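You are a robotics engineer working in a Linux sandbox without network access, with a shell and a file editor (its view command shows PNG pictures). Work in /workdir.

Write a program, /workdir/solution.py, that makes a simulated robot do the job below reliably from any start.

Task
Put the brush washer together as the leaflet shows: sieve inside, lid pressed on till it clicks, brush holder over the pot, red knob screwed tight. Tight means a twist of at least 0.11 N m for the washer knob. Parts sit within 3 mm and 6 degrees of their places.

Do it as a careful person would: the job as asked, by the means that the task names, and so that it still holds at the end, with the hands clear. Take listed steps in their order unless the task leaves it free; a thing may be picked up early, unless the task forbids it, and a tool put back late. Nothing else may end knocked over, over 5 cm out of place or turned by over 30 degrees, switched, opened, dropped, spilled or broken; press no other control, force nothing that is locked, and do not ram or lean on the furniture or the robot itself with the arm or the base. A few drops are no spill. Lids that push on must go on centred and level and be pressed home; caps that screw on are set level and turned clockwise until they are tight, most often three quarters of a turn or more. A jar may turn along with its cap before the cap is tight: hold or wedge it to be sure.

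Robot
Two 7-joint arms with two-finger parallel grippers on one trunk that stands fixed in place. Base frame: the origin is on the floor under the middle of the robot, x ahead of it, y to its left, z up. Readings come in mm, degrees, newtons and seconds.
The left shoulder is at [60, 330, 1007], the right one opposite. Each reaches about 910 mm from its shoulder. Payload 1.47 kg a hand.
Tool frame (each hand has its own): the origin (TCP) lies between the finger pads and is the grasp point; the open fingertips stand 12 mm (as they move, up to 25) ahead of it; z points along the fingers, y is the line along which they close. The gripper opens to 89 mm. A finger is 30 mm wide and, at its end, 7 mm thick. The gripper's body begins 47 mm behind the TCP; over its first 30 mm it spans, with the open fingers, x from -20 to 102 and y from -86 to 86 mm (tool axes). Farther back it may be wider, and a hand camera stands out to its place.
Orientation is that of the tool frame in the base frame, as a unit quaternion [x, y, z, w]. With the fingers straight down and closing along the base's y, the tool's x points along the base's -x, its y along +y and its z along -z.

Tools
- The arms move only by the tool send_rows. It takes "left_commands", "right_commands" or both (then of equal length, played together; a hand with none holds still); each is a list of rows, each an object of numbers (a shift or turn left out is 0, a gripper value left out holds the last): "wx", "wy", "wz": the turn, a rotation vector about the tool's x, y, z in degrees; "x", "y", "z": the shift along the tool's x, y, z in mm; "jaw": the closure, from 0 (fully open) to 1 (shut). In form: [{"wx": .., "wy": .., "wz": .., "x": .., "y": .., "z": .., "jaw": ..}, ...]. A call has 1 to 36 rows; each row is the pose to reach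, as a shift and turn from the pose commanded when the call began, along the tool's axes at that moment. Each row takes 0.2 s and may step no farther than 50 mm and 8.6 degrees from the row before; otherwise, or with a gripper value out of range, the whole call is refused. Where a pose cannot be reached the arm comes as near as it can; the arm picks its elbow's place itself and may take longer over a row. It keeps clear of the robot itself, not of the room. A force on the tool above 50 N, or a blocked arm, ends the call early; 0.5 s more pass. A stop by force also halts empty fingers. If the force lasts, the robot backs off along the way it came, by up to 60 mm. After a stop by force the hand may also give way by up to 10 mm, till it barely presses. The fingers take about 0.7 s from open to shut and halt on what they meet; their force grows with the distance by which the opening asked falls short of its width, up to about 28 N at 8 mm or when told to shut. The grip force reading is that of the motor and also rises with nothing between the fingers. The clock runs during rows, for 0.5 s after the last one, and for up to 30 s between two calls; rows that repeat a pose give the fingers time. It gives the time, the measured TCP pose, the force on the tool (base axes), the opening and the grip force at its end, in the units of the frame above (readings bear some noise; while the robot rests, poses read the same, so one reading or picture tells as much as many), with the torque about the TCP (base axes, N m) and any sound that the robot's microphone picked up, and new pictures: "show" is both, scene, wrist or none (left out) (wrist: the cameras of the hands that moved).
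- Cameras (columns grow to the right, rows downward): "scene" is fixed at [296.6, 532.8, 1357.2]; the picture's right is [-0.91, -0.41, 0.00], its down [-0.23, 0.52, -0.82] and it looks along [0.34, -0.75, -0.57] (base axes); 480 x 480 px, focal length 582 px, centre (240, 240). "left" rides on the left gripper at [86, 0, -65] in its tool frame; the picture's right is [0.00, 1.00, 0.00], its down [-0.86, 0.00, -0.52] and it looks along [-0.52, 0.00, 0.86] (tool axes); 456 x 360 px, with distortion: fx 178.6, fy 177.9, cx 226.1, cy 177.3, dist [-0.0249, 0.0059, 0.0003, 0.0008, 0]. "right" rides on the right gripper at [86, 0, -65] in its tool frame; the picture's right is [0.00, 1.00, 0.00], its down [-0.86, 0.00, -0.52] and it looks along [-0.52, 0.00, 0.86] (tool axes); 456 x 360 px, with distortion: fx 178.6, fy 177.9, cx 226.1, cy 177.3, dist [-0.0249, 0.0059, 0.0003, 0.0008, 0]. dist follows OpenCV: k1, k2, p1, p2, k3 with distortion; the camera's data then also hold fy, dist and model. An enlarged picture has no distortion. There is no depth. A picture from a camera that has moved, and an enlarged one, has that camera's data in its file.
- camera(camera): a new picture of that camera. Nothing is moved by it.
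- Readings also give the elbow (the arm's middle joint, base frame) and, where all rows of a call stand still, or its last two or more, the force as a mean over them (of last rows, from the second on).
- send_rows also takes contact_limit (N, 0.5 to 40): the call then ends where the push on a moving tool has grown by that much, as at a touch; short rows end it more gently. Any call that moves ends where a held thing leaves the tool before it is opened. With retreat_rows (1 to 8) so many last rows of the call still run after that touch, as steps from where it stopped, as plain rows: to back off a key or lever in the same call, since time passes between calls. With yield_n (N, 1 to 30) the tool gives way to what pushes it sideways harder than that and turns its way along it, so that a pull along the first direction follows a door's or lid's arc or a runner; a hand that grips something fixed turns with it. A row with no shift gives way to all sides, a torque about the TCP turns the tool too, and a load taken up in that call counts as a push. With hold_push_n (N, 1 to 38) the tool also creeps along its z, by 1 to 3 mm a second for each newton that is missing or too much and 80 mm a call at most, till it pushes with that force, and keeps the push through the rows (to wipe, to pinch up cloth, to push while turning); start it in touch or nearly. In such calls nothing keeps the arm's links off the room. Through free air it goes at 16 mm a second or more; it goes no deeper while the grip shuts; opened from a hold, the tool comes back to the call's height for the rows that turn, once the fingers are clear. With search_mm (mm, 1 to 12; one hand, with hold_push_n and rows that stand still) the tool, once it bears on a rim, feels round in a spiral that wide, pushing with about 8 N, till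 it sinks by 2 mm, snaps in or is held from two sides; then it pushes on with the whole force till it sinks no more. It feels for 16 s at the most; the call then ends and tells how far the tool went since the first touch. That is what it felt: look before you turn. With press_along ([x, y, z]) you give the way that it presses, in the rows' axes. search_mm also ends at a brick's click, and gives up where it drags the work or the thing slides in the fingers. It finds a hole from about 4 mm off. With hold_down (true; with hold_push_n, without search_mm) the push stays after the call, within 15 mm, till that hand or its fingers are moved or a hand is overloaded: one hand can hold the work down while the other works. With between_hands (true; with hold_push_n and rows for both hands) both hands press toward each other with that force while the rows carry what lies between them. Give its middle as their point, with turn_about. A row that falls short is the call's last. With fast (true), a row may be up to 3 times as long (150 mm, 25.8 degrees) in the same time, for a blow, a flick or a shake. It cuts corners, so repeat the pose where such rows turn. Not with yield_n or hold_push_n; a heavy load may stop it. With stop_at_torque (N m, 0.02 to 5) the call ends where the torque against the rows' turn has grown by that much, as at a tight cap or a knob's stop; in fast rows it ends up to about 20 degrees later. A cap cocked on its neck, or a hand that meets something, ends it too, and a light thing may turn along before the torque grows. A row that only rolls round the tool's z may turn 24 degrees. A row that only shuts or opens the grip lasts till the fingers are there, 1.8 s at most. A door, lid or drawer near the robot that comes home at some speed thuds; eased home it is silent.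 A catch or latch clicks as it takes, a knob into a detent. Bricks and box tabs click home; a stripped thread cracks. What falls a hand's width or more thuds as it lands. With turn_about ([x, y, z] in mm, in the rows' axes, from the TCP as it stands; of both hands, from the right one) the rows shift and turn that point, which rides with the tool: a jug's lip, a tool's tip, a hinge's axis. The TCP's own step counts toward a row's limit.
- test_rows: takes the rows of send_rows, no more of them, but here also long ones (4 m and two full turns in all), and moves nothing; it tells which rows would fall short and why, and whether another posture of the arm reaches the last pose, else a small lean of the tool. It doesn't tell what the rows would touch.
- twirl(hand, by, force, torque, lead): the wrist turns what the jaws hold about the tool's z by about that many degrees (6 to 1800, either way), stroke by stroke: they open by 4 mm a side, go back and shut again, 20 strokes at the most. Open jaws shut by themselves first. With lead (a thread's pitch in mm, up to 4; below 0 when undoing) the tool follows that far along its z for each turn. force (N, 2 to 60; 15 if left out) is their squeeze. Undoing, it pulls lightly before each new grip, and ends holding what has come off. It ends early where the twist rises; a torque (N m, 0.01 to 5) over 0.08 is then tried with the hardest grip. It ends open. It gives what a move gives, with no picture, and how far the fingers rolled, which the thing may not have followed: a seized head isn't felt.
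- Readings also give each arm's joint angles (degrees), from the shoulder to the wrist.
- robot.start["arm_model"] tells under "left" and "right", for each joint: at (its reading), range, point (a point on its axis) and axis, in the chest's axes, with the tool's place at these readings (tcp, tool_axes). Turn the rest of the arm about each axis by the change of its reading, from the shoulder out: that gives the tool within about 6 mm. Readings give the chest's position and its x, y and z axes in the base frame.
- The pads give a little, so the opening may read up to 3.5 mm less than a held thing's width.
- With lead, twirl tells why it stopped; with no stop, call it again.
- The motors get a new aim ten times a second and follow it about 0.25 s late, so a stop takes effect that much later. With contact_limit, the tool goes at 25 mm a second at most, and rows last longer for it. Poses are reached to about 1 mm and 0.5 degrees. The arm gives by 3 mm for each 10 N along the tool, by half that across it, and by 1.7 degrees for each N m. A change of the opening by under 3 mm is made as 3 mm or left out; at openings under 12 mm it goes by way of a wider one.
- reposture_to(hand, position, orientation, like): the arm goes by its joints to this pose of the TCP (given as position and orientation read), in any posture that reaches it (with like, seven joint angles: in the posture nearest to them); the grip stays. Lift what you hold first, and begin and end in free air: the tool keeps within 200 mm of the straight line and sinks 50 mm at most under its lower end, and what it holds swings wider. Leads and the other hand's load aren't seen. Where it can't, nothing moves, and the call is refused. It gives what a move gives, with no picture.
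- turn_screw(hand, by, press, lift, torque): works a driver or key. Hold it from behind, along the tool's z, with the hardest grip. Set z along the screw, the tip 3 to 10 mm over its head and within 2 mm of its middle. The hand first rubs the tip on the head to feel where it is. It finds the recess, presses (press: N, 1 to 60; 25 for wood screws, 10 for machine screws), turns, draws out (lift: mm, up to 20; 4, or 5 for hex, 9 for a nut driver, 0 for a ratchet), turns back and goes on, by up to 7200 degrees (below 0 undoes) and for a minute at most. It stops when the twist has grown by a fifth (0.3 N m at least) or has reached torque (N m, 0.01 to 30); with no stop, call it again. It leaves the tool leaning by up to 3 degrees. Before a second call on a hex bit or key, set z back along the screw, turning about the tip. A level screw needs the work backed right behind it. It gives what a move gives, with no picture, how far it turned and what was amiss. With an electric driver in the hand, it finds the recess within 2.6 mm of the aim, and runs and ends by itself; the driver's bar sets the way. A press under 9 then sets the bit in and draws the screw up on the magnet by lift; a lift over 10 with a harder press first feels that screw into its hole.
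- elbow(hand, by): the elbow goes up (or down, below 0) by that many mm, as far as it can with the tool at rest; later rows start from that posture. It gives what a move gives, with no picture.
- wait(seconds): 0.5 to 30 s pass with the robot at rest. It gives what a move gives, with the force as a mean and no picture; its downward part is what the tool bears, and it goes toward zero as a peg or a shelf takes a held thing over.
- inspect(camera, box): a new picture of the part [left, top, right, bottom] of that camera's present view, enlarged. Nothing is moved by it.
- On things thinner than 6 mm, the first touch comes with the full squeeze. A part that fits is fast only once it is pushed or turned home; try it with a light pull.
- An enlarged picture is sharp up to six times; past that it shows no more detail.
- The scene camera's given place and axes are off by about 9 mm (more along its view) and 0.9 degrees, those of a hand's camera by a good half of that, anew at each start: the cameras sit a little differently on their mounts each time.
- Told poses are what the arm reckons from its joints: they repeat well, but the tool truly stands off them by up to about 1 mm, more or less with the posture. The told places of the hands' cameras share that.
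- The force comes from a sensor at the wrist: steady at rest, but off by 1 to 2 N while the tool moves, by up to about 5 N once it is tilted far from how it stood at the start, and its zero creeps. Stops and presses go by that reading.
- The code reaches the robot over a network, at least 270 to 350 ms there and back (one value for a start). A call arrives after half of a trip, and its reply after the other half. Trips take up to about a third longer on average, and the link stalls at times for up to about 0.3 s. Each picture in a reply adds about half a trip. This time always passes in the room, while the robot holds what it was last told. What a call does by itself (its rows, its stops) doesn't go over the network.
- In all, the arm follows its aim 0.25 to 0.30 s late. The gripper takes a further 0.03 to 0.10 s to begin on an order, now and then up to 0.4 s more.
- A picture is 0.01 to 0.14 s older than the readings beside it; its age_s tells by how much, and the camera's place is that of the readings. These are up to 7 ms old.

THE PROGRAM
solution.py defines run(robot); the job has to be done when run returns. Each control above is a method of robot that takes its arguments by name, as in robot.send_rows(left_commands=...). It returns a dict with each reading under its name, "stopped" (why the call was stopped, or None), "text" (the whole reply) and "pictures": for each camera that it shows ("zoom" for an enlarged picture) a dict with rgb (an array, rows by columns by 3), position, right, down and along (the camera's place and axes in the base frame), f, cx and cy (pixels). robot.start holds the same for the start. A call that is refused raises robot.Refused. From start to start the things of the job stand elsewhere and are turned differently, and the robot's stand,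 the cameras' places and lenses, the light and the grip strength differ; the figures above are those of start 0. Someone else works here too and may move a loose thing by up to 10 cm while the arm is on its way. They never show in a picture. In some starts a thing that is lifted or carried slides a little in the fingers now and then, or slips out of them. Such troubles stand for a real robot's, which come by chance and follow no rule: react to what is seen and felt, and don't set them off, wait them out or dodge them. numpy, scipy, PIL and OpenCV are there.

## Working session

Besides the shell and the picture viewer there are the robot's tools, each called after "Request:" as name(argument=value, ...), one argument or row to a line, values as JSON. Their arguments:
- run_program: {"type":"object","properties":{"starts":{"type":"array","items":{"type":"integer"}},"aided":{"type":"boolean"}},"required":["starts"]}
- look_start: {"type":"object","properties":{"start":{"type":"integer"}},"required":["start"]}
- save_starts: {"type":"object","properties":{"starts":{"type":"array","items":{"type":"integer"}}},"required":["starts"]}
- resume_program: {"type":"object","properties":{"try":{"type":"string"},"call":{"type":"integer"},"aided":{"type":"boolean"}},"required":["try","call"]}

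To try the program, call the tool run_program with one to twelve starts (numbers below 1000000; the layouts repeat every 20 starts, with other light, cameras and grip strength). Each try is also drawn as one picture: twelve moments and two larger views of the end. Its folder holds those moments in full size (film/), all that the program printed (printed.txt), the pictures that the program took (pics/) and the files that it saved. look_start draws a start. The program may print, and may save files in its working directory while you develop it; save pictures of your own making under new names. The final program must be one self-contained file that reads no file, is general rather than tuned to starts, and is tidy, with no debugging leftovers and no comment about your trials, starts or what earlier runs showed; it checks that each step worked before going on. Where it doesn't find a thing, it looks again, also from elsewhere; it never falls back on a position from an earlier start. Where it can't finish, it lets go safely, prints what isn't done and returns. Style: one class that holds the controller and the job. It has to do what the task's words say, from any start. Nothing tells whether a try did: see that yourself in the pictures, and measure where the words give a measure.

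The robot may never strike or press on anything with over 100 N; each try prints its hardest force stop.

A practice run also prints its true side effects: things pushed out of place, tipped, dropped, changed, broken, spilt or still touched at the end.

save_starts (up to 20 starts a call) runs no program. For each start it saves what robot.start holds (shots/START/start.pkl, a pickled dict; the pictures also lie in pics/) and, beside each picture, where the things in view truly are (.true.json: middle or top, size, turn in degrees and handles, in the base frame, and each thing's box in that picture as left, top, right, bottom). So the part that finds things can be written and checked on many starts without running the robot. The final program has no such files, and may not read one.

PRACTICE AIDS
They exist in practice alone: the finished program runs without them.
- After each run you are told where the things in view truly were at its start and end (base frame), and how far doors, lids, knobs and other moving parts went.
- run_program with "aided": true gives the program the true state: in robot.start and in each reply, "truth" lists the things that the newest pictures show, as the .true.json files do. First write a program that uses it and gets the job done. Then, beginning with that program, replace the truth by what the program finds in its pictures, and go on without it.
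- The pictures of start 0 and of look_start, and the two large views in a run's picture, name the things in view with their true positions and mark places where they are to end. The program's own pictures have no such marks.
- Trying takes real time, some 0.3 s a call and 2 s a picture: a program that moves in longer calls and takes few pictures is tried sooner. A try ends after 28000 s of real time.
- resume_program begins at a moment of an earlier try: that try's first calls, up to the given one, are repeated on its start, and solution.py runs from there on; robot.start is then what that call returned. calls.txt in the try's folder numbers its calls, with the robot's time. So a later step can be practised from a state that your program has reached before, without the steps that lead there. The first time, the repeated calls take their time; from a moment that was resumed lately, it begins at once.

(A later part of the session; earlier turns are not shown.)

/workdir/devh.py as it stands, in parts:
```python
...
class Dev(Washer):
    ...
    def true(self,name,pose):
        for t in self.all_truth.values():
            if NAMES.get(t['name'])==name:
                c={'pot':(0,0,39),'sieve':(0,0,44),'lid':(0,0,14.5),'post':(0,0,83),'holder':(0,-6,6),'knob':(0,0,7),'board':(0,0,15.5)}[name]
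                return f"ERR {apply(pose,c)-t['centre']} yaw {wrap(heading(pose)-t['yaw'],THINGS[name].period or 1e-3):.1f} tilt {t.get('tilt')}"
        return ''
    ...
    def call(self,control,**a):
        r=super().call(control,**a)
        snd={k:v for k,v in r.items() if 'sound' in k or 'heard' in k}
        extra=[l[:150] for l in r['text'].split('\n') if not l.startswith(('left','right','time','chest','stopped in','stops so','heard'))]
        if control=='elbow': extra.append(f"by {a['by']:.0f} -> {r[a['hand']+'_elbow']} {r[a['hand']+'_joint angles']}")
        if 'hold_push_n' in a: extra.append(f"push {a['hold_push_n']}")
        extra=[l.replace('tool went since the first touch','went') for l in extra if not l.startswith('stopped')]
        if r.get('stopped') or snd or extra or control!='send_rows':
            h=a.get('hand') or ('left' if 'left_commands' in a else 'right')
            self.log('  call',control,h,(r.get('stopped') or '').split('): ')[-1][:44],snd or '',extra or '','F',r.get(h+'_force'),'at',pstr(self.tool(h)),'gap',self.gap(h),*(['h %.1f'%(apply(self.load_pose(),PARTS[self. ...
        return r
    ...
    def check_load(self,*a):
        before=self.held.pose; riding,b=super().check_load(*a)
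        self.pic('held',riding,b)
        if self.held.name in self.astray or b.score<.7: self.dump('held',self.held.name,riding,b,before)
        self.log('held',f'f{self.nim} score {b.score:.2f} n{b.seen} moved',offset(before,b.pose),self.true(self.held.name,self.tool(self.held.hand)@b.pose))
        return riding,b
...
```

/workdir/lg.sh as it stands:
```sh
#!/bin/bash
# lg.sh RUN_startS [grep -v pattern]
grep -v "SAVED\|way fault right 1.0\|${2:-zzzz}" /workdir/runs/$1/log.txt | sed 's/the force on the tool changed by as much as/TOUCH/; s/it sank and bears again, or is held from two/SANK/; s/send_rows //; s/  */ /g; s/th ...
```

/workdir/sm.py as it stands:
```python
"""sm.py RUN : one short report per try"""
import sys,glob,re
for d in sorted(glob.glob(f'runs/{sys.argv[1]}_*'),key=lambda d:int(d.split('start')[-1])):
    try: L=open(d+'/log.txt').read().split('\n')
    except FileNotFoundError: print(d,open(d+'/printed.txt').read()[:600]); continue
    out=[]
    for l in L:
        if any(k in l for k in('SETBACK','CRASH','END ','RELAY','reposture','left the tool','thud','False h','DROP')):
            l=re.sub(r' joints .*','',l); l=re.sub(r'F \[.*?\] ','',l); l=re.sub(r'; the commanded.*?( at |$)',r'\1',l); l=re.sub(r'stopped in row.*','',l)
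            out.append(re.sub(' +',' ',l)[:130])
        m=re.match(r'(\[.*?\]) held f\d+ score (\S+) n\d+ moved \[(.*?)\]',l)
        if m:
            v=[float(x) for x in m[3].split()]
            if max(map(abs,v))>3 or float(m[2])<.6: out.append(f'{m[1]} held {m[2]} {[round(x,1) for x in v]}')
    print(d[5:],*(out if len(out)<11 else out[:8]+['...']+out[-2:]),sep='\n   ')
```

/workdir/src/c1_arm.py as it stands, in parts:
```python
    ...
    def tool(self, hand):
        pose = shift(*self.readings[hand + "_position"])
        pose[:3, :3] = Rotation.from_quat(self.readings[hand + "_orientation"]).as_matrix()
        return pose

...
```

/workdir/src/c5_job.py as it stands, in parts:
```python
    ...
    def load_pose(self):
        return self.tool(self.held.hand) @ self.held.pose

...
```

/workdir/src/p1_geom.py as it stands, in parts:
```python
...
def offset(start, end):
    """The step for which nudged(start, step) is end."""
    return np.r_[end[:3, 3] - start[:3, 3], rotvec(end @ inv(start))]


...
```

Request:
run_program(
  starts=[3,8,13,15],
  aided=true,
)

```text
start 3: the program ran to its end; ended at 991 s after 325 calls; force stops 0; side effects: none; picture: runs/023_start3/film.png
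truly, at the start (base frame, mm): brush washer pot middle [487.0, -266.0, 789.0], turned -81.0 degrees; washer sieve middle [508.0, 49.0, 800.0], turned -87.0 degrees; washer post middle [506.0, 137.0, 839.0], turned -87.0 degrees; brush holder middle [404.0, 98.0, 762.0], turned 89.0 degrees; splash lid middle [440.0, -58.0, 770.0], turned -87.0 degrees; washer knob middle [535.0, -62.0, 763.0], turned -87.0 degrees; washer parts board middle [471.0, 36.0, 765.0], turned -87.0 degrees; brush washer leaflet middle [711.0, -247.0, 883.0], turned -90.0 degrees; wide 26 mm flat paintbrush middle [644.0, 130.0, 756.0], turned 87.0 degrees
truly, at the end (base frame, mm): brush washer pot middle [487.0, -266.0, 789.0], turned -81.0 degrees; washer sieve middle [484.0, -250.0, 803.0], turned 48.0 degrees; washer post middle [495.0, -318.0, 841.0], turned 99.0 degrees; brush holder middle [484.0, -268.0, 903.0], turned -84.0 degrees; splash lid middle [484.0, -250.0, 832.0], turned -109.0 degrees; washer knob middle [495.0, -318.0, 917.0], turned 27.0 degrees; jar lid middle [660.0, 625.0, 809.0], turned -16.0 degrees; ochre paint jar middle [660.0, 625.0, 781.0], turned -16.0 degrees
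truly, parts that move: water mister trigger turns from 0 (shut) to 20 (open) degrees: -0 at the start, -0 to -0 on the way, -0 at the end
Looking again: the post has slipped.
Looking again: send_rows was refused: row 1 steps farther than a row can; nothing moved.
Looking again: the right arm fell short.
Looking again: the left arm fell short.
Done: the brush washer is put together.

start 8: the program ran to its end; ended at 701 s after 264 calls; force stops 0; side effects: none; picture: runs/023_start8/film.png
truly, at the start (base frame, mm): brush washer pot middle [520.0, -184.0, 789.0], turned -179.0 degrees; washer sieve middle [571.0, 148.0, 800.0], turned -96.0 degrees; washer post middle [582.0, 235.0, 839.0], turned -96.0 degrees; brush holder middle [432.0, 193.0, 761.0], turned -85.0 degrees; splash lid middle [476.0, 4.0, 770.0], turned 87.0 degrees; washer knob middle [584.0, 74.0, 763.0], turned 107.0 degrees; washer parts board middle [532.0, 140.0, 765.0], turned -96.0 degrees; wide 26 mm flat paintbrush middle [694.0, 230.0, 756.0], turned 87.0 degrees; 6 mm round paintbrush middle [743.0, 255.0, 754.0], turned 89.0 degrees; brush washer leaflet middle [771.0, -142.0, 883.0], turned -89.0 degrees
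truly, at the end (base frame, mm): brush washer pot middle [520.0, -184.0, 789.0], turned -179.0 degrees; washer sieve middle [535.0, -184.0, 803.0], turned -111.0 degrees; washer post middle [466.0, -185.0, 841.0], turned 89.0 degrees; brush holder middle [517.0, -181.0, 904.0], turned 177.0 degrees; splash lid middle [536.0, -184.0, 832.0], turned 60.0 degrees; washer knob middle [467.0, -184.0, 917.0], turned 90.0 degrees
truly, parts that move: water mister trigger turns from 0 (shut) to 20 (open) degrees: -0 at the start, -0 to -0 on the way, -0 at the end
Looking again: the post has slipped.
Looking again: the left arm was stopped.
Looking again: the left arm was stopped.
Done: the brush washer is put together.

start 13: the program ran to its end; ended at 802 s after 286 calls; force stops 0; side effects: none; picture: runs/023_start13/film.png
truly, at the start (base frame, mm): brush washer pot middle [558.0, -219.0, 789.0], turned 70.0 degrees; washer sieve middle [633.0, 89.0, 800.0], turned -89.0 degrees; washer post middle [633.0, 177.0, 839.0], turned -89.0 degrees; brush holder middle [530.0, 136.0, 762.0], turned -89.0 degrees; splash lid middle [561.0, -16.0, 770.0], turned -89.0 degrees; washer knob middle [647.0, 19.0, 763.0], turned 105.0 degrees; brush washer leaflet middle [823.0, -184.0, 883.0], turned -91.0 degrees
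truly, at the end (base frame, mm): brush washer pot middle [559.0, -219.0, 789.0], turned 70.0 degrees; washer sieve middle [554.0, -234.0, 803.0], turned -102.0 degrees; washer post middle [577.0, -169.0, 841.0], turned 160.0 degrees; brush holder middle [563.0, -219.0, 903.0], turned 68.0 degrees; splash lid middle [553.0, -234.0, 832.0], turned -106.0 degrees; washer knob middle [576.0, -170.0, 917.0], turned 15.0 degrees
Looking again: the post has slipped.
Looking again: no way to move the post.
Looking again: no way to move the post.
Looking again: no way to move the post.
Looking again: no way to move the post.
Looking again: the right arm fell short.
Looking again: no way to move the post.
Looking again: no way to move the post.
Looking again: no way to move the post.
Done: the brush washer is put together.

start 15: the program ran to its end; ended at 606 s after 223 calls; force stops 0; side effects: none; picture: runs/023_start15/film.png
truly, at the start (base frame, mm): brush washer pot middle [625.0, -274.0, 789.0], turned -60.0 degrees; washer sieve middle [678.0, 42.0, 800.0], turned -90.0 degrees; washer post middle [680.0, 130.0, 839.0], turned -90.0 degrees; brush holder middle [567.0, 138.0, 762.0], turned -170.0 degrees; splash lid middle [552.0, 10.0, 770.0], turned 29.0 degrees; washer knob middle [714.0, 157.0, 763.0], turned -12.0 degrees; washer parts board middle [640.0, 30.0, 765.0], turned -90.0 degrees; wide 26 mm flat paintbrush middle [794.0, 130.0, 756.0], turned 87.0 degrees
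truly, at the end (base frame, mm): brush washer pot middle [624.0, -277.0, 789.0], turned -62.0 degrees; washer sieve middle [617.0, -263.0, 803.0], turned 132.0 degrees; washer post middle [649.0, -324.0, 841.0], turned -152.0 degrees; brush holder middle [621.0, -281.0, 903.0], turned -63.0 degrees; splash lid middle [617.0, -262.0, 832.0], turned -2.0 degrees; washer knob middle [649.0, -323.0, 917.0], turned 128.0 degrees
Looking again: the sieve is not where it was.
Done: the brush washer is put together.
```

```bash
cd /workdir; python3 sm.py 023; W=230 ./lg.sh 023_start3 | sed -n '/plan post/,/plan holder/p' | head -70
```

```text
023_start3
   [14 t25] call reposture_to right at 458.6,88.1,946.7 y165.2 l179.7 gap 37.2
   [28 t47] held 0.72 [-1.4, -0.6, 10.2, 0.3, -1.0, 0.0]
   [29 t52] call reposture_to right at 424.1,-226.1,937.0 y-65.9 l179.8 gap 14.0 h 83.5
   [57 t102] held 0.78 [-0.3, -0.0, 4.4, 0.1, -0.3, 0.1]
   [64 t123] SNAP lid False h 2.5 [ 1.2 0.32 2.49 -0.02 -0.43 0.21]
   [95 t176] call send_rows right the held thing left the tool at 513.3,-3.5,1001.1 y-20.4 l179.4 gap 0.0 h 114.8
   [95 t176] SETBACK the post has slipped
   [101 t191] call reposture_to left at 351.2,469.3,1060.3 y-119.9 l179.8 gap 88.8
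   ...
   [290 t769] held 0.70 [-4.4, -0.1, -2.5, -0.1, -8.8, 0.0]
   [325 t991] END ['sieve', 'lid', 'post', 'holder', 'knob'] True
023_start8
   [21 t40] held 0.78 [-14.2, 0.0, 0.6, 0.2, -10.0, -0.0]
   [24 t46] call reposture_to right at 594.5,-167.1,937.8 y150.9 l170.1 gap 13.6 h 94.4
   [27 t48] held 0.85 [-14.8, 0.1, 1.2, -0.2, -10.1, 0.0]
   [55 t100] held 0.59 [-0.0, -0.1, 11.9, 0.1, 0.0, -0.0]
   [70 t133] call reposture_to left at 351.1,469.7,1058.4 y-120.3 l179.8 gap 88.7
   [83 t158] call reposture_to left at 444.3,-124.5,953.1 y-179.4 l179.4 gap 12.1 h 66.7
   [84 t159] call send_rows left the held thing left the tool at 464.3,-184.9,950.2 y-179.2 l179.8 gap 0.0 h 63.8
   [84 t159] SETBACK the post has slipped
   ...
   [177 t391] held 0.90 [-102.5, -0.7, 22.1, 0.3, -48.5, -0.2]
   [264 t701] END ['sieve', 'lid', 'post', 'holder', 'knob'] True
023_start13
   [18 t45] call reposture_to right at 579.6,126.6,908.3 y165.2 l169.5 gap 37.7
   [26 t59] held 0.81 [15.8, -0.1, 1.6, 0.2, 10.5, 0.0]
   [31 t66] held 0.78 [15.9, -0.7, 16.0, 0.4, 11.0, 0.0]
   [84 t166] held 0.77 [30.2, 0.7, 3.3, -0.3, 14.3, -0.1]
   [85 t171] call send_rows left the held thing left the tool at 544.4,-116.4,959.4 y-55.9 l173.5 gap 0.0 h 71.3
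   [85 t171] SETBACK the post has slipped
   [90 t182] call reposture_to right at 349.3,-467.8,1059.4 y119.8 l179.9 gap 75.9
   [95 t186] SETBACK no way to move the post
   ...
   [247 t584] held 0.82 [0.9, 0.0, 0.7, 0.1, 3.1, -0.0]
   [286 t802] END ['sieve', 'lid', 'post', 'holder', 'knob'] True
023_start15
   [14 t26] call reposture_to right at 661.0,-20.0,905.4 y29.8 l170.2 gap 37.2
   [16 t28] SETBACK the sieve is not where it was
   [19 t38] call reposture_to left at 349.1,468.8,1060.6 y-120.0 l179.7 gap 88.8
   [96 t189] held 0.85 [67.8, 1.3, 17.5, -0.7, 32.0, 0.0]
   [99 t198] call reposture_to right at 610.0,-367.7,952.2 y-60.4 l151.7 gap 12.0 h 64.3
   [102 t200] held 0.84 [58.4, -0.5, 14.0, 0.2, 26.9, 0.1]
   [126 t266] call reposture_to right at 684.4,-260.5,973.6 y117.7 l179.1 gap 17.9 h 50.1
   [140 t288] plan knob left cost 63 take 715.3,158.9,791.6 y179.9 l153.1 put 632.2,-51.8,791.2 y180.0 l150.0 RELAY 633.5,-51.8,756.0
   ...
   [163 t339] held 0.79 [-19.2, -0.0, 4.2, 0.1, -29.0, -0.0]
   [223 t606] END ['sieve', 'lid', 'post', 'holder', 'knob'] True
[84 t156] plan post right cost 2 take 506.6,137.3,884.5 y1.9 l179.8 put 496.0,-319.4,886.2 y-81.1 l180.0 0.1s
[86 t161] call inspect right ['3.29 times; it has an f, cx and cy of its own'] F None at 461.0,179.9,951.1 y1.7 l179.8 gap 35.6
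[88 t163] call inspect right ['3.90 times; it has an f, cx and cy of its own'] F None at 506.2,102.0,988.7 y1.8 l179.3 gap 35.6
[88 t163] measure post f17 score 0.88 n272 507.2,137.9,756.5 y-87.4 l0.2 moved [ 0.9 0.4 0.2 0. -0.3 0.7] ERR [0.95 0.75 0.49] yaw -0.4 tilt 0
[88 t163] pin post f18 score 0.87 n272 507.0,137.9,755.9 y-87.3 l0.2 moved [ 0.1 0.1 0.2 0.1 -0.2 0.2] ERR [ 0.78 0.73 -0.12] yaw -0.3 tilt 0
[88 t163] plan post right cost 1 take 506.6,137.6,884.1 y2.7 l179.8 put 496.0,-319.4,886.2 y-81.1 l180.0 0.0s
[94 t172] call inspect right ['1.41 times; it has an f, cx and cy of its own'] F None at 506.2,137.0,929.3 y2.5 l179.6 gap 12.0 h 43.1
[94 t172] held f19 score 0.82 n152 moved [ 0.01 -0.49 0.11 0.16 0.85 -0.01] ERR [-0.94 0.29 -0.05] yaw -0.3 tilt 0
[95 t176] call right the held thing left the tool; the commanded {'heard': 'thud'} F [0.1, -0.1, 0.5] at 513.3,-3.5,1001.1 y-20.4 l179.4 gap 0.0 h 114.8
[95 t176] SETBACK the post has slipped joints [23.9, 16.2, 13.8, 91.3, -3.7, 72.4, 58.6] [10.7, -35.3, -26.6, 129.4, -15.3, 83.2, -129.5]
[101 t191] call reposture_to left F [0.0, 0.4, -0.2] at 351.2,469.3,1060.3 y-119.9 l179.8 gap 88.8
[103 t195] call inspect right ['1.72 times; it has an f, cx and cy of its own'] F None at 399.7,-279.7,1079.9 y174.8 l179.7 gap 88.4
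[104 t195] call inspect right ['1.81 times; it has an f, cx and cy of its own'] F None at 399.7,-279.7,1079.9 y174.8 l179.7 gap 88.4
[105 t195] call inspect right ['1.75 times; it has an f, cx and cy of its own'] F None at 399.7,-279.7,1079.9 y174.8 l179.7 gap 88.4
[106 t195] call inspect right ['1.66 times; it has an f, cx and cy of its own'] F None at 399.7,-279.7,1079.9 y174.8 l179.7 gap 88.4
[106 t195] recognise post f20 score 0.73 rank 0.63 511.3,61.8,757.9 y-6.9 l90.1 ERR [ 0.92 0.63 -4.26] yaw 2.1 tilt 90 9s
[106 t195] survey board 468.7,34.2,750.0 y-87.6 l0.0 | pot 485.5,-266.2,750.0 y-80.6 l0.0 | holder 397.9,98.7,756.8 y88.8 l1.7 | knob 537.2,-61.4,756.1 y-13.1 l0.4 | sieve 484.1,-252.2,757.3 y114.4 l2.9 | lid 482.6,-249.9,817.7 y1
[109 t218] call inspect right ['1.57 times; it has an f, cx and cy of its own'] F None at 467.5,-29.0,839.5 y149.9 l179.6 gap 88.4
[111 t220] call inspect right ['1.26 times; it has an f, cx and cy of its own'] F None at 530.0,-37.7,837.7 y150.3 l179.7 gap 88.4
[111 t220] measure post f21 score 0.00 n0 504.5,135.8,756.0 y-87.6 l0.0 moved [0. 0. 0. 0. 0. 0.] ERR [ 5.46 156.78 77. ] yaw 11.4 tilt 90
[111 t220] recognise post f22 score 0.72 rank 0.59 510.1,61.6,763.5 y-5.4 l90.5 ERR [-0.17 0.36 0.76] yaw 3.6 tilt 90 4s
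[111 t220] plan post right cost 85 take 497.2,-32.6,787.1 y82.2 l139.5 put 498.3,-343.6,852.8 y-80.6 l130.0 8.5s
[113 t235] call inspect right ['2.04 times; it has an f, cx and cy of its own'] F None at 530.2,22.8,892.1 y81.9 l139.4 gap 35.6
[115 t237] call inspect right ['1.78 times; it has an f, cx and cy of its own'] F None at 496.9,-32.7,852.0 y82.1 l139.6 gap 35.6
[115 t237] measure post f23 score 0.84 n253 509.1,62.3,760.1 y-175.3 l89.2 moved [-1. 0.7 -3.4 0.8 15.8 -0.1] ERR [-1.27 1.12 -0.74] yaw 13.7 tilt 90
[115 t237] pin post f24 score 0.85 n282 509.1,62.2,761.6 y-6.0 l89.9 moved [ 0. -0.2 -0.1 0.2 2.1 0. ] ERR [-1.22 0.96 -0.27] yaw 3.0 tilt 90
[115 t237] plan post left cost 84 take 496.2,-31.7,787.0 y-97.9 l140.1 put 490.2,-294.8,852.8 y-80.6 l130.0 8.1s
[118 t254] call inspect right ['1.73 times; it has an f, cx and cy of its own'] F None at 351.1,-469.7,1060.0 y120.2 l180.0 gap 35.6
[119 t258] call reposture_to left F [0.7, 0.7, 0.0] at 532.3,-35.4,852.9 y-97.6 l139.9 gap 36.0
[121 t259] call inspect right ['1.92 times; it has an f, cx and cy of its own'] F None at 351.1,-469.7,1060.0 y120.2 l180.0 gap 35.6
[121 t259] measure post f25 score 0.74 n316 509.9,61.4,762.6 y-99.3 l90.4 moved [ 0.8 -0.8 0.7 0.1 -2.1 0.3] ERR [-0.04 0.11 0.06] yaw -0.3 tilt 90
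[121 t259] pin post f26 score 0.74 n311 509.9,61.4,762.0 y-107.1 l90.3 moved [ 0. 0. 0.3 0.3 -0.1 0. ] ERR [-0.03 0.12 -0.38] yaw -8.1 tilt 90
[121 t259] plan post right cost 85 take 497.4,-32.7,786.4 y82.4 l139.7 put 498.3,-343.6,852.8 y-80.6 l130.0 8.5s
[124 t277] call inspect right ['2.05 times; it has an f, cx and cy of its own'] F None at 530.0,22.3,891.6 y82.7 l139.8 gap 35.6
[126 t280] call inspect right ['2.20 times; it has an f, cx and cy of its own'] F None at 497.1,-31.5,891.7 y82.1 l139.3 gap 35.6
[126 t280] measure post f27 score 0.82 n272 508.7,62.6,760.6 y4.4 l89.2 moved [-1.2 1.2 -1.9 -0.6 3.9 -0.2] ERR [-1.48 1.33 -0.23] yaw 13.4 tilt 90
[126 t280] pin post f28 score 0.83 n286 508.8,62.5,761.7 y0.7 l89.7 moved [ 0. -0.1 -0.1 -0. 2.1 0. ] ERR [-1.42 1.22 0.15] yaw 9.7 tilt 90
[126 t280] plan post left cost 83 take 496.0,-31.4,787.4 y-97.8 l140.3 put 490.2,-294.8,852.8 y-80.6 l130.0 8.5s
[127 t291] call reposture_to left F [0.3, 0.6, -0.3] at 353.3,470.4,1057.5 y-120.2 l179.8 gap 36.0
[129 t297] SETBACK was refused: row 1 steps farther than a row can; nothing moved joints [6.5, 8.5, 19.9, 128.9, 61.7, 34.7, -106.4] [-78.5, -54.0, 97.0, 78.3, 14.9, 102.2, -77.2]
[131 t303] call reposture_to left F [0.3, 12.3, 12.1] at 444.5,19.5,1050.3 y-92.2 l142.0 gap 36.4
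[133 t310] call reposture_to right F [-0.7, -0.4, -0.6] at 498.0,-30.2,955.8 y82.0 l139.6 gap 35.6
[135 t315] call inspect right ['1.61 times; it has an f, cx and cy of its own'] F None at 499.2,-170.0,1080.0 y175.0 l179.8 gap 88.8
[136 t315] call inspect right ['1.60 times; it has an f, cx and cy of its own'] F None at 499.2,-170.0,1080.0 y175.0 l179.8 gap 88.8
[137 t315] call inspect right ['1.56 times; it has an f, cx and cy of its own'] F None at 499.2,-170.0,1080.0 y175.0 l179.8 gap 88.8
[138 t315] call inspect right ['1.67 times; it has an f, cx and cy of its own'] F None at 499.2,-170.0,1080.0 y175.0 l179.8 gap 88.8
[138 t315] recognise post f29 score 0.80 rank 0.69 510.8,61.5,759.4 y-10.1 l89.7 ERR [ 0.33 0.28 -2.18] yaw -1.1 tilt 90 10s
[138 t315] survey board 470.5,35.3,750.0 y-87.5 l0.0 | pot 486.1,-265.9,750.0 y-80.9 l0.0 | holder 397.7,98.2,757.1 y88.9 l1.1 | knob 536.2,-61.9,756.2 y-7.8 l1.5 | sieve 484.7,-251.9,757.3 y114.1 l2.9 | lid 483.3,-249.6,817.7 y11
[141 t335] call inspect right ['2.18 times; it has an f, cx and cy of its own'] F None at 349.9,-469.8,1059.3 y120.0 l179.7 gap 88.4
[143 t337] call inspect right ['1.38 times; it has an f, cx and cy of its own'] F None at 349.9,-469.9,1059.3 y120.0 l179.7 gap 88.4
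[143 t337] measure post f30 score 0.18 n11 505.2,136.8,756.0 y-87.0 l0.0 moved [-1. -0.1 0. 0. -0. 0.6] ERR [ 6.11 157.78 77. ] yaw 12.0 tilt 90
[143 t337] recognise post f31 score 0.86 rank 0.74 510.8,60.6,762.8 y-11.3 l89.3 ERR [-0.25 -0.56 1.82] yaw -2.3 tilt 90 4s
[143 t337] plan post left cost 82 take 497.1,-33.0,789.0 y-98.3 l140.7 put 490.7,-294.6,852.8 y-80.9 l130.0 7.9s
[145 t352] call inspect right ['1.92 times; it has an f, cx and cy of its own'] F None at 349.9,-469.8,1059.3 y120.0 l179.7 gap 88.4
[147 t354] call inspect right ['1.95 times; it has an f, cx and cy of its own'] F None at 349.9,-469.8,1059.3 y120.1 l179.7 gap 88.4
[147 t354] measure post f32 score 0.82 n338 509.9,61.5,762.5 y4.0 l90.3 moved [-0.8 0.9 -0.3 2.7 11.4 0.6] ERR [-0.17 0.2 -0.01] yaw 13.0 tilt 90
[147 t354] pin post f33 score 0.85 n321 509.9,61.5,762.0 y-81.1 l90.3 moved [-0.1 0.1 0.2 0.3 0. 0. ] ERR [-0.2 0.28 -0.46] yaw 17.9 tilt 90
[147 t354] plan post right cost 85 take 497.2,-32.6,786.4 y82.3 l139.7 put 498.5,-343.4,852.8 y-80.9 l130.0 8.2s
[150 t371] call inspect right ['2.05 times; it has an f, cx and cy of its own'] F None at 531.3,22.7,890.1 y82.3 l140.1 gap 35.6
[152 t373] call inspect right ['1.78 times; it has an f, cx and cy of its own'] F None at 496.4,-32.1,851.4 y82.4 l139.6 gap 35.6
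[152 t373] measure post f34 score 0.83 n264 508.7,62.7,760.4 y3.5 l89.2 moved [-1.1 1.2 -2.1 -0.6 4.1 -0.1] ERR [-1.52 1.49 -0.4 ] yaw 12.5 tilt 90
[152 t373] pin post f35 score 0.84 n282 508.8,62.6,761.7 y-1.8 l89.8 moved [ 0. -0.1 -0.1 0.1 2.1 0. ] ERR [-1.46 1.36 -0.01] yaw 7.2 tilt 90
[152 t373] plan post left cost 83 take 495.9,-31.3,787.3 y-97.8 l140.2 put 490.7,-294.6,852.8 y-80.9 l130.0 8.1s
[154 t388] call reposture_to left F [0.2, 0.6, -0.7] at 351.9,469.7,1056.5 y-120.3 l179.7 gap 36.0
[156 t392] call inspect right ['1.75 times; it has an f, cx and cy of its own'] F None at 350.6,-470.3,1059.1 y119.9 l179.9 gap 35.6
[157 t394] call reposture_to left F [0.6, 0.8, 0.6] at 531.8,-35.6,856.2 y-97.6 l140.7 gap 36.0
[159 t396] call inspect right ['1.92 times; it has an f, cx and cy of its own'] F None at 350.6,-470.4,1059.1 y119.9 l179.9 gap 35.6
[159 t396] measure post f36 score 0.73 n320 510.4,62.7,762.8 y-164.7 l90.5 moved [ 1.6 0.1 1. 0.3 -3.3 0.4] ERR [0.73 1.42 0.13] yaw 24.3 tilt 90
[159 t396] pin post f37 score 0.75 n306 510.4,62.7,762.1 y-138.5 l90.4 moved [-0. 0. 0.3 0.3 -0.4 0. ] ERR [ 0.72 1.44 -0.46] yaw -39.5 tilt 90
[159 t396] plan post right cost 85 take 498.2,-31.5,786.5 y82.6 l139.6 put 498.5,-343.4,852.8 y-80.9 l130.0 8.2s
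```

```bash
cd /workdir; sed -i 's/grep -v "SAVED/grep -v "call inspect\\|SAVED/' lg.sh; python3 - <<'E'
s=open('devh.py').read()
s=s.replace("if r.get('stopped') or snd or extra or control!='send_rows':","if control!='inspect' and (r.get('stopped') or snd or extra or control!='send_rows'):")
open('devh.py','w').write(s)
E
W=190 ./lg.sh 023_start3 'measure\|pin \|survey' | sed -n '/^\[160 /,$p;' | head -5;  W=190 ./lg.sh 023_start3 'measure\|pin \|survey' | awk -F'[][ ]' '$2>159' | head -50
```

```text
[161 t409] SETBACK the right arm fell short joints [-3.3, -25.1, -1.4, 140.8, 16.9, 64.7, -117.3] [53.9, 42.8, 3.9, 77.3, -27.2, 92.7, -33.5]
[168 t418] recognise post f38 score 0.74 rank 0.64 511.2,61.1,757.2 y-9.0 l89.8 ERR [ 0.86 -0.08 -4.52] yaw -0.0 tilt 90 9s
[173 t444] recognise post f40 score 0.92 rank 0.78 511.7,60.9,762.6 y-6.2 l90.6 ERR [ 1.3 -0.29 -0.19] yaw 2.8 tilt 90 4s
[173 t444] plan post right cost 85 take 498.6,-33.3,787.1 y82.1 l139.4 put 499.0,-343.8,852.8 y-80.6 l130.0 9.0s
[178 t467] plan post left cost 83 take 496.2,-31.9,787.4 y-97.6 l140.3 put 490.9,-295.0,852.8 y-80.6 l130.0 9.0s
[183 t486] plan post right cost 85 take 496.8,-32.7,786.3 y82.3 l139.8 put 499.0,-343.8,852.8 y-80.6 l130.0 9.1s
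[188 t507] plan post left cost 83 take 496.1,-31.4,787.2 y-97.8 l140.2 put 490.9,-295.0,852.8 y-80.6 l130.0 7.9s
[189 t518] call reposture_to left F [0.5, 0.5, -0.2] at 348.4,469.6,1059.8 y-119.6 l179.8 gap 35.6
[191 t526] call reposture_to left F [0.6, 0.6, 0.3] at 418.9,33.1,1011.2 y-97.9 l139.9 gap 35.6
[192 t529] SETBACK the left arm fell short joints [5.1, 8.3, 21.5, 129.1, 60.3, 34.3, -105.3] [51.3, 20.1, 3.6, 87.2, -27.9, 102.9, -41.5]
[195 t540] call reposture_to right F [-0.9, -0.2, -0.1] at 496.3,-32.4,955.1 y82.4 l140.0 gap 36.0
[200 t545] recognise post f47 score 0.69 rank 0.59 512.2,61.4,758.3 y-8.6 l89.9 ERR [ 1.64 0.19 -3.56] yaw 0.4 tilt 90 8s
[205 t569] recognise post f49 score 0.93 rank 0.80 511.0,61.2,762.5 y-2.2 l91.0 ERR [ 0.75 0.02 -0.94] yaw 6.8 tilt 90 4s
[205 t569] plan post right cost 85 take 498.1,-33.1,787.3 y82.2 l139.0 put 498.8,-344.0,852.8 y-80.6 l130.0 8.0s
[210 t592] plan post left cost 83 take 496.3,-31.2,787.4 y-97.8 l140.3 put 490.7,-295.2,852.8 y-80.6 l130.0 7.9s
[212 t607] call reposture_to left F [0.7, 0.0, -0.1] at 347.0,467.8,1060.0 y-119.9 l179.4 gap 88.8
[215 t614] call reposture_to left F [1.0, 0.4, 0.0] at 532.6,-34.5,851.5 y-97.6 l140.2 gap 36.0
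[217 t616] plan post right cost 85 take 497.3,-32.3,786.5 y82.3 l139.7 put 498.8,-344.0,852.8 y-80.6 l130.0 8.4s
[222 t635] plan post right cost 83 take 491.9,-61.4,786.4 y82.2 l140.1 put 498.8,-344.0,882.8 y-80.6 l130.0 9.0s
[228 t653] held f56 score 0.91 n135 moved [ 44.54 1.01 -74. -0.15 39.38 0.46] ERR [-0.27 7.11 33.02] yaw -19.7 tilt 90
[234 t663] held f57 score 0.85 n188 moved [-108.61 -0.85 26.46 0.43 -51.55 -0.14] ERR [-3.95 22.59 34.46] yaw 1.0 tilt 2
[239 t678] call right TOUCH F [-0.6, 0.0, 0.6] at 499.6,-343.8,883.3 y-80.7 l131.7 gap 12.0 h -0.6
[239 t678] INSERT post True h -0.4 [-0.1 0.04 -0.38 -0.06 0.09 0.06]
[245 t684] ASSEMBLY post True [ 3.26 -1.38 2.69]
[245 t684] plan holder right cost 6 take 399.1,128.2,783.5 y88.8 l179.9 put 492.2,-299.3,924.8 y-80.9 l180.0 0.1s
[250 t695] plan holder right cost 4 take 397.3,128.4,782.8 y88.8 l180.0 put 492.2,-299.3,924.8 y-80.9 l180.0 0.1s
[256 t706] held f63 score 0.86 n120 moved [ 0.06 -0.03 -0.16 -0.06 0.31 0.01] ERR [ 0.11 0.56 -0.02] yaw -0.3 tilt 0
[262 t715] held f64 score 0.87 n254 moved [ 0.11 -0.13 -0.11 0.32 -0.01 0.28] ERR [-0.34 0.39 0.5 ] yaw -0.1 tilt 1
[267 t727] call right TOUCH F [-0.8, 0.0, 1.3] at 492.5,-298.4,924.7 y-80.8 l179.4 gap 18.0 h 0.3
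[267 t727] INSERT holder True h 1.4 [ 0.27 -0.12 1.43 -0.01 0.11 0.09]
[273 t734] ASSEMBLY holder True [0.62 1.88 8.06]
[273 t734] plan knob right cost 27 take 537.2,-61.3,783.7 y167.4 l178.9 put 496.2,-320.3,937.5 y-65.9 l180.0 1.4s
[278 t746] plan knob right cost 20 take 534.8,-62.1,786.4 y167.5 l172.8 put 496.2,-320.1,939.9 y-65.9 l170.0 0.9s
[284 t757] held f70 score 0.70 n98 moved [-4.61 0.06 1.06 0.29 -7.9 -0.02] ERR [ 1.68 -0.04 -0.81] yaw 0.0 tilt 0
[290 t769] held f71 score 0.70 n288 moved [-4.42 -0.07 -2.46 -0.07 -8.81 0. ] ERR [-0.74 3.9 -0.7 ] yaw -0.0 tilt 2
[294 t778] call right TOUCH F [-0.9, -0.4, 0.7] at 496.4,-317.8,942.3 y-66.0 l170.3 gap 24.8 h 5.3
[294 t778] INSERT knob True h 6.0 [ 0.58 -0.51 6.02 -0.23 0.06 -0.09]
[300 t784] ASSEMBLY knob True [1.39 6.01 3.98]
[308 t847] call twirl right ['fingers rolled: 720.0', 'strokes: 6'] F [0.0, -0.1, 0.2] at 495.9,-318.1,939.3 y-60.5 l178.9 gap 38.4
[310 t898] call twirl right ['fingers rolled: 720.0', 'strokes: 6'] F [0.2, 0.0, 0.7] at 496.0,-318.9,938.7 y-61.1 l179.0 gap 38.4
[312 t949] call twirl right ['fingers rolled: 720.0', 'strokes: 6'] F [-0.2, 0.1, 1.0] at 493.9,-318.2,938.7 y-61.9 l178.9 gap 38.8
[314 t962] call twirl right TWIST ['fingers rolled: 10.0', 'strokes: 2'] F [0.6, 0.2, 0.4] at 495.0,-317.1,940.4 y-81.4 l179.8 gap 38.8
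[316 t976] call twirl right TWIST ['fingers rolled: 1.0', 'strokes: 2'] F [-0.3, 0.1, 0.4] at 496.0,-317.8,940.7 y-90.4 l179.6 gap 39.2
[323 t983] ASSEMBLY knob True [1.72 0.02 4.62]
[325 t991] END ['sieve', 'lid', 'post', 'holder', 'knob'] True
```

View /workdir/runs/023_start3/film.png

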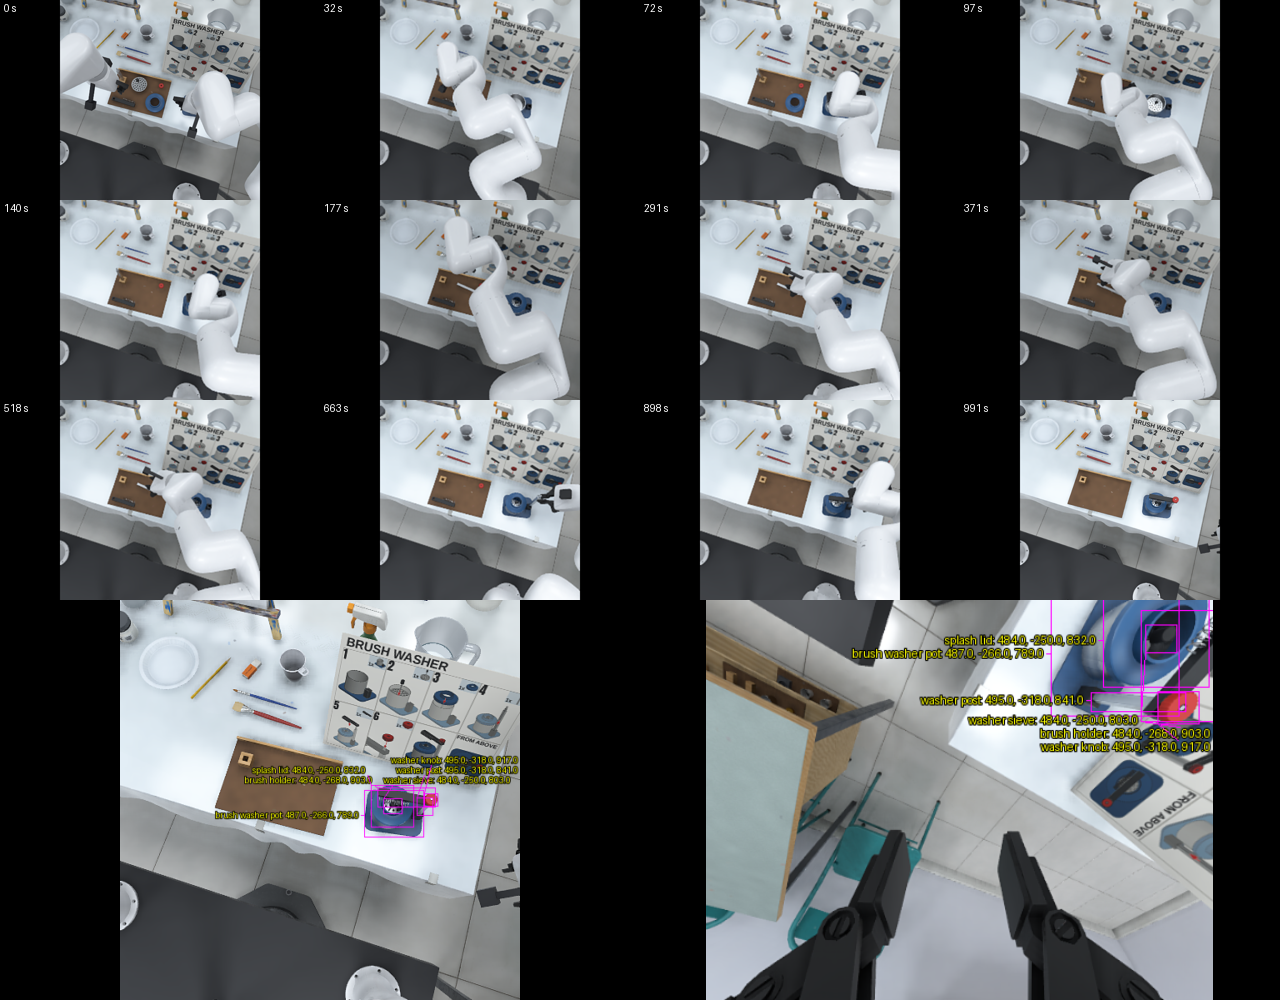

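```bash
cd /workdir; python3 - <<'E'
s=open('devh.py').read()
s=s.replace("moved',offset(before,b.pose),self.true(self.held.name,self.tool(self.held.hand)@b.pose))","moved',offset(before,self.held.pose).round(1),self.true(self.held.name,self.load_pose()))")
open('devh.py','w').write(s)
E
W=200 ./lg.sh 023_start8 'measure\|pin \|survey' | awk -F'[][ ]' '$2>75 && $2<190'; echo; W=200 ./lg.sh 023_start13 'measure\|pin \|survey' | awk -F'[][ ]' '$2>75 && $2<215'
```

```text
[80 t150] held f17 score 0.92 n152 moved [ 0.52 -0.05 -0.02 0.02 0.48 -0.06] ERR [-0.02 -0.45 -0.25] yaw 0.4 tilt 0
[83 t158] call reposture_to left F [-0.3, 0.2, -0.4] at 444.3,-124.5,953.1 y-179.4 l179.4 gap 12.1 h 66.7
[84 t159] call left the held thing left the tool; the commanded F [-0.4, 0.1, 0.0] at 464.3,-184.9,950.2 y-179.2 l179.8 gap 0.0 h 63.8
[84 t159] SETBACK the post has slipped joints [-2.9, -32.5, -17.0, 129.7, -9.4, 81.8, -135.8] [52.0, 39.5, -0.1, 63.7, -0.1, 76.6, -127.3]
[93 t171] recognise post f18 score 0.72 rank 0.55 409.7,-116.7,753.5 y-160.5 l87.7 ERR [-0.87 1.24 0.86] yaw 7.5 tilt 90 8s
[98 t197] recognise post f20 score 0.67 rank 0.46 438.2,-250.8,773.0 y11.1 l90.1 ERR [-7.19 29.38 16.81] yaw -0.9 tilt 90 4s
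[98 t197] plan post left cost 75 take 412.0,-128.7,797.1 y-77.9 l139.9 put 441.4,-183.9,882.8 y-179.3 l130.0 6.8s
[100 t213] call reposture_to left F [-0.1, 0.1, 0.3] at 351.1,470.1,1060.6 y-120.3 l179.9 gap 88.4
[103 t220] call reposture_to left F [0.0, 0.1, 0.3] at 400.4,-192.9,903.2 y-77.6 l140.3 gap 35.5
[105 t222] plan post left cost 77 take 413.4,-132.8,780.4 y-77.6 l139.3 put 441.4,-183.9,882.8 y-179.3 l130.0 5.2s
[111 t237] held f23 score 0.58 n132 moved [ 45.07 -1.32 -73.67 0.2 39.15 -0.48] ERR [-4.26 20.71 32.78] yaw -6.4 tilt 90
[116 t245] held f24 score 0.56 n196 moved [-99.91 0.79 25.29 -0.21 -47.89 -0.04] ERR [29.44 -0.47 56.18] yaw -0.7 tilt 174
[119 t254] call left TOUCH F [-0.4, -0.1, 1.2] at 442.6,-185.9,933.6 y-179.1 l132.1 gap 12.1 h 49.9
[119 t254] SETBACK the left arm was stopped joints [-5.3, -32.5, -15.3, 130.2, -8.3, 81.3, -137.3] [120.1, 50.5, -70.1, 105.7, 4.7, 30.6, -113.9]
[124 t256] recognise pot NONE 1s
[124 t256] plan post left cost 23 take held put 441.9,-185.6,883.7 y-179.4 l132.1 0.0s
[125 t262] call reposture_to left F [-0.4, 0.0, 0.0] at 442.7,-185.4,1158.9 y-179.0 l132.1 gap 12.1 h 275.2
[130 t266] held f26 score 0.61 n198 moved [-89.73 0.65 24.4 -0.32 -42.86 0.22] ERR [27.04 -1.04 52.35] yaw -0.9 tilt 173
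[132 t273] call left TOUCH F [0.0, 0.0, 1.2] at 442.3,-185.4,945.9 y-178.9 l126.9 gap 12.1 h 64.0
[132 t273] SETBACK the left arm was stopped joints [-5.3, -32.5, -15.3, 130.2, -8.4, 81.3, -137.3] [66.0, 24.1, 0.1, 101.7, -67.5, 53.0, -69.4]
[137 t276] recognise pot NONE 1s
[137 t276] plan post left cost 34 take held put 576.4,210.3,880.0 y-95.7 l127.0 RELAY 578.8,232.8,756.0 y-96.1 l0.0 0.0s
[139 t282] held f28 score 0.62 n134 moved [-96.54 0.12 30.07 -0.02 -47.85 0.05] ERR [ 2.69 25.5 55.69] yaw -0.5 tilt 173
[141 t287] call left TOUCH F [0.0, 0.2, 0.8] at 576.5,212.0,910.9 y-95.6 l121.3 gap 12.1 h 31.8
[142 t306] call left ['the left went: [-0.2, 0.2, -2.8]', 'push 8'] F [-0.6, 0.6, 6.6] at 577.1,211.1,897.6 y-95.9 l121.6 gap 12.1 h 18.4
[142 t306] INSERT post False h 20.4 [ 0.76 1.02 20.41 0.34 -0.03 -0.31]
[148 t314] recognise post f30 score 0.71 rank 0.57 495.8,362.3,759.7 y167.9 l90.2 ERR [ 0.98 -0.85 -2.53] yaw -33.1 tilt 90 3s
[148 t314] plan post right cost 80 take 478.0,238.7,786.3 y81.8 l139.8 put 463.8,-161.0,882.8 y90.5 l130.0 8.8s
[152 t333] call reposture_to right F [-0.7, -0.8, 0.0] at 427.9,200.1,851.3 y82.0 l139.7 gap 35.5
[154 t335] plan post right cost 78 take 476.7,239.9,787.0 y82.1 l140.4 put 463.8,-161.0,882.8 y90.5 l130.0 7.2s
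[160 t352] held f33 score 0.82 n137 moved [ 46.33 0.5 -74.91 -0.16 40.07 0.17] ERR [ 0.19 6.07 33.32] yaw 18.9 tilt 90
[163 t360] call reposture_to right F [-0.4, 0.1, -0.6] at 437.8,-100.4,949.8 y89.9 l130.0 gap 12.1 h 66.0
[166 t361] held f34 score 0.89 n191 moved [-106.43 0.84 26.12 -0.43 -50.25 0.18] ERR [ -0.17 -23.28 34.47] yaw 0.2 tilt 1
[170 t369] call right TOUCH F [-0.1, 0.0, 0.4] at 465.4,-157.5,924.1 y90.4 l130.2 gap 12.1 h 39.8
[171 t387] call right ['the right went: [-1.1, -1.8, -3.0]', 'push 8'] F [0.2, -0.6, 6.7] at 464.6,-159.1,920.8 y90.0 l130.2 gap 12.1 h 36.5
[171 t387] INSERT post False h 36.5 [ 1.06 -0.72 36.47 -0.01 -0.55 0.12]
[177 t391] held f36 score 0.90 n191 moved [-102.49 -0.7 22.13 0.29 -48.47 -0.16] ERR [ -1.2 -22.26 32.3 ] yaw 1.0 tilt 2
[181 t399] call right TOUCH F [-0.1, -0.1, 0.3] at 464.1,-158.2,920.5 y90.0 l129.2 gap 12.1 h 39.7
[182 t407] call right SANK ['the right went: [1.5, -1.0, -40.3]', 'push 8'] F [-0.2, -0.5, 0.2] at 466.1,-159.0,880.3 y90.4 l128.7 gap 12.1 h -0.3
[182 t407] INSERT post True h -0.3 [ 1.03 -0.88 -0.33 -0.41 0.36 -0.07]
[188 t414] ASSEMBLY post True [ 0.46 -0.14 1.17]
[188 t414] plan holder right cost 12 take 438.3,164.1,784.7 y95.1 l178.3 put 484.6,-184.6,924.8 y0.3 l180.0 0.5s

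[78 t157] plan post left cost 28 take 634.0,178.4,884.1 y-88.0 l169.8 put 576.4,-168.9,886.2 y-19.9 l170.0 0.1s
[84 t166] held f17 score 0.77 n171 moved [30.23 0.7 3.29 -0.27 14.28 -0.14] ERR [-0.7 -9.15 -0.93] yaw 1.0 tilt 0
[85 t171] call left the held thing left the tool; the commanded F [-0.4, 0.5, -0.1] at 544.4,-116.4,959.4 y-55.9 l173.5 gap 0.0 h 71.3
[85 t171] SETBACK the post has slipped joints [14.6, -37.0, -29.1, 129.6, -17.3, 84.0, -127.1] [46.4, 33.9, -6.6, 73.0, 6.5, 67.3, -17.0]
[90 t182] call reposture_to right F [0.0, 0.0, 0.0] at 349.3,-467.8,1059.4 y119.8 l179.9 gap 75.9
[95 t186] recognise post f18 score 0.48 rank 0.34 708.2,79.2,787.2 y-173.9 l100.1 ERR [ 86.15 291.02 13.7 ] yaw -18.9 tilt 93 9s
[95 t186] SETBACK no way to move the post joints [-1.9, -26.4, 7.8, 123.4, 3.1, 82.8, -169.9] [36.0, -25.7, -16.4, 121.9, -7.0, 83.1, -153.0]
[101 t211] recognise post f19 score 0.59 rank 0.43 746.2,213.7,754.3 y-31.8 l77.8 ERR [ 93.56 265.75 12.8 ] yaw 33.2 tilt 93 9s
[101 t211] SETBACK no way to move the post joints [2.8, -1.9, 16.7, 100.3, 0.9, 81.7, -155.6] [39.3, 0.7, -14.8, 97.6, 0.1, 81.4, -150.5]
[107 t234] recognise post f20 score 0.55 rank 0.41 757.2,214.1,744.0 y176.3 l81.5 ERR [106.71 264.7 -2.76] yaw -28.7 tilt 93 9s
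[107 t234] SETBACK no way to move the post joints [0.8, -14.9, 12.6, 113.5, 3.6, 80.9, -162.7] [38.0, -12.3, -14.9, 110.9, -3.3, 81.0, -151.1]
[113 t261] recognise post f21 score 0.55 rank 0.40 731.9,215.2,766.6 y176.7 l84.6 ERR [ 85.39 264.47 15.46] yaw -28.3 tilt 93 9s
[113 t261] SETBACK no way to move the post joints [-2.7, -26.7, 8.8, 123.6, 3.7, 82.5, -170.4] [38.1, -26.0, -18.1, 121.9, -7.8, 83.2, -152.4]
[119 t286] recognise post f22 score 0.56 rank 0.41 600.2,-57.2,761.9 y38.4 l93.5 ERR [ 1.08 -1.38 -2.14] yaw 13.4 tilt 93 8s
[124 t311] recognise post f24 score 0.72 rank 0.50 600.3,-55.9,766.2 y177.2 l93.5 ERR [ 0.65 -0.25 2.09] yaw -27.8 tilt 93 4s
[124 t311] plan post right cost 137 take 627.9,-116.4,791.1 y114.5 l136.5 put 586.0,-143.4,822.8 y69.9 l130.0 9.9s
[127 t326] call reposture_to right F [0.1, -0.1, -1.2] at 580.4,-71.4,896.6 y114.7 l136.4 gap 35.9
[129 t327] plan post right cost 117 take 627.2,-115.0,789.5 y114.5 l140.2 put 585.5,-144.8,822.8 y69.9 l130.0 5.8s
[135 t342] held f27 score 0.82 n71 moved [ 33.28 0.36 -36.61 -0.17 45.56 0.58] ERR [-11.25 22.34 -7.15] yaw -4.3 tilt 93
[138 t348] call reposture_to right F [0.5, 0.3, -0.3] at 539.1,-100.6,886.6 y71.5 l124.2 gap 12.0 h 66.3
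[141 t350] held f28 score 0.85 n128 moved [-62.67 0.05 1.43 0.09 -52.63 -0.1 ] ERR [ 9.24 22.73 19.47] yaw 0.5 tilt 2
[143 t364] SETBACK the right arm fell short joints [35.5, 75.4, 1.6, 21.1, -40.4, 130.7, -47.4] [16.5, -36.9, -30.7, 129.2, -17.9, 83.8, -127.2]
[148 t366] SETBACK no way to move the post joints [37.8, 73.2, -10.2, 20.6, -32.2, 131.3, -51.8] [16.5, -36.9, -30.7, 129.2, -17.9, 83.8, -127.2]
[153 t371] recognise pot NONE 1s
[153 t371] SETBACK no way to move the post joints [38.3, 71.4, -11.5, 21.9, -31.8, 131.5, -52.8] [16.5, -36.9, -30.7, 129.2, -17.9, 83.8, -127.2]
[158 t376] SETBACK no way to move the post joints [38.8, 70.5, -13.1, 22.0, -31.2, 132.0, -54.0] [16.5, -36.9, -30.7, 129.2, -17.9, 83.8, -127.2]
[164 t402] call right TOUCH F [-0.4, 1.0, 0.7] at 567.6,-147.1,824.5 y71.7 l121.0 gap 12.0 h 5.0
[169 t414] call reposture_to left F [0.2, 0.6, 0.2] at 352.7,470.6,1059.0 y-120.2 l179.7 gap 88.4
[174 t417] recognise post f30 score 0.69 rank 0.51 553.3,-181.9,769.0 y-28.5 l92.7 ERR [ 0.12 -3.97 2. ] yaw -7.5 tilt 91 8s
[179 t440] recognise post f32 score 0.87 rank 0.67 552.9,-179.0,766.3 y-49.7 l91.9 ERR [ 0.11 -1.16 0.64] yaw -28.7 tilt 91 4s
[179 t440] plan post left cost 90 take 600.1,-62.7,786.8 y-112.1 l138.1 put 552.8,-162.9,882.8 y159.9 l130.0 7.5s
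[184 t463] plan post left cost 86 take 599.9,-62.9,786.2 y-111.7 l140.6 put 552.8,-162.9,882.8 y159.9 l130.0 7.7s
[190 t481] held f35 score 0.85 n142 moved [ 45.71 0.95 -77.29 -0.28 40.93 0.32] ERR [-1.62 -5.26 32.73] yaw 8.6 tilt 91
[193 t489] call reposture_to left F [1.1, 1.6, -1.4] at 489.6,-165.0,946.6 y160.1 l129.0 gap 12.0 h 64.6
[196 t491] held f36 score 0.87 n217 moved [-106.51 0.12 28.34 -0.22 -51.86 -0.26] ERR [21.13 -8.05 33.87] yaw 0.4 tilt 0
[201 t506] call left TOUCH F [1.2, 0.8, -3.3] at 554.7,-160.0,882.0 y159.4 l129.7 gap 12.0 h -1.0
[201 t506] INSERT post True h -1.1 [-0.51 0.1 -1.13 0.17 0.09 -0.08]
[207 t512] ASSEMBLY post True [ 0.85 -0.3 1.03]
[207 t512] plan holder right cost 13 take 535.5,102.5,785.0 y-88.0 l176.6 put 568.9,-187.1,924.8 y69.7 l180.0 0.6s
[213 t528] plan holder right cost 7 take 538.1,106.1,783.0 y-89.2 l179.8 put 568.9,-187.1,924.8 y69.7 l180.0 0.3s
```

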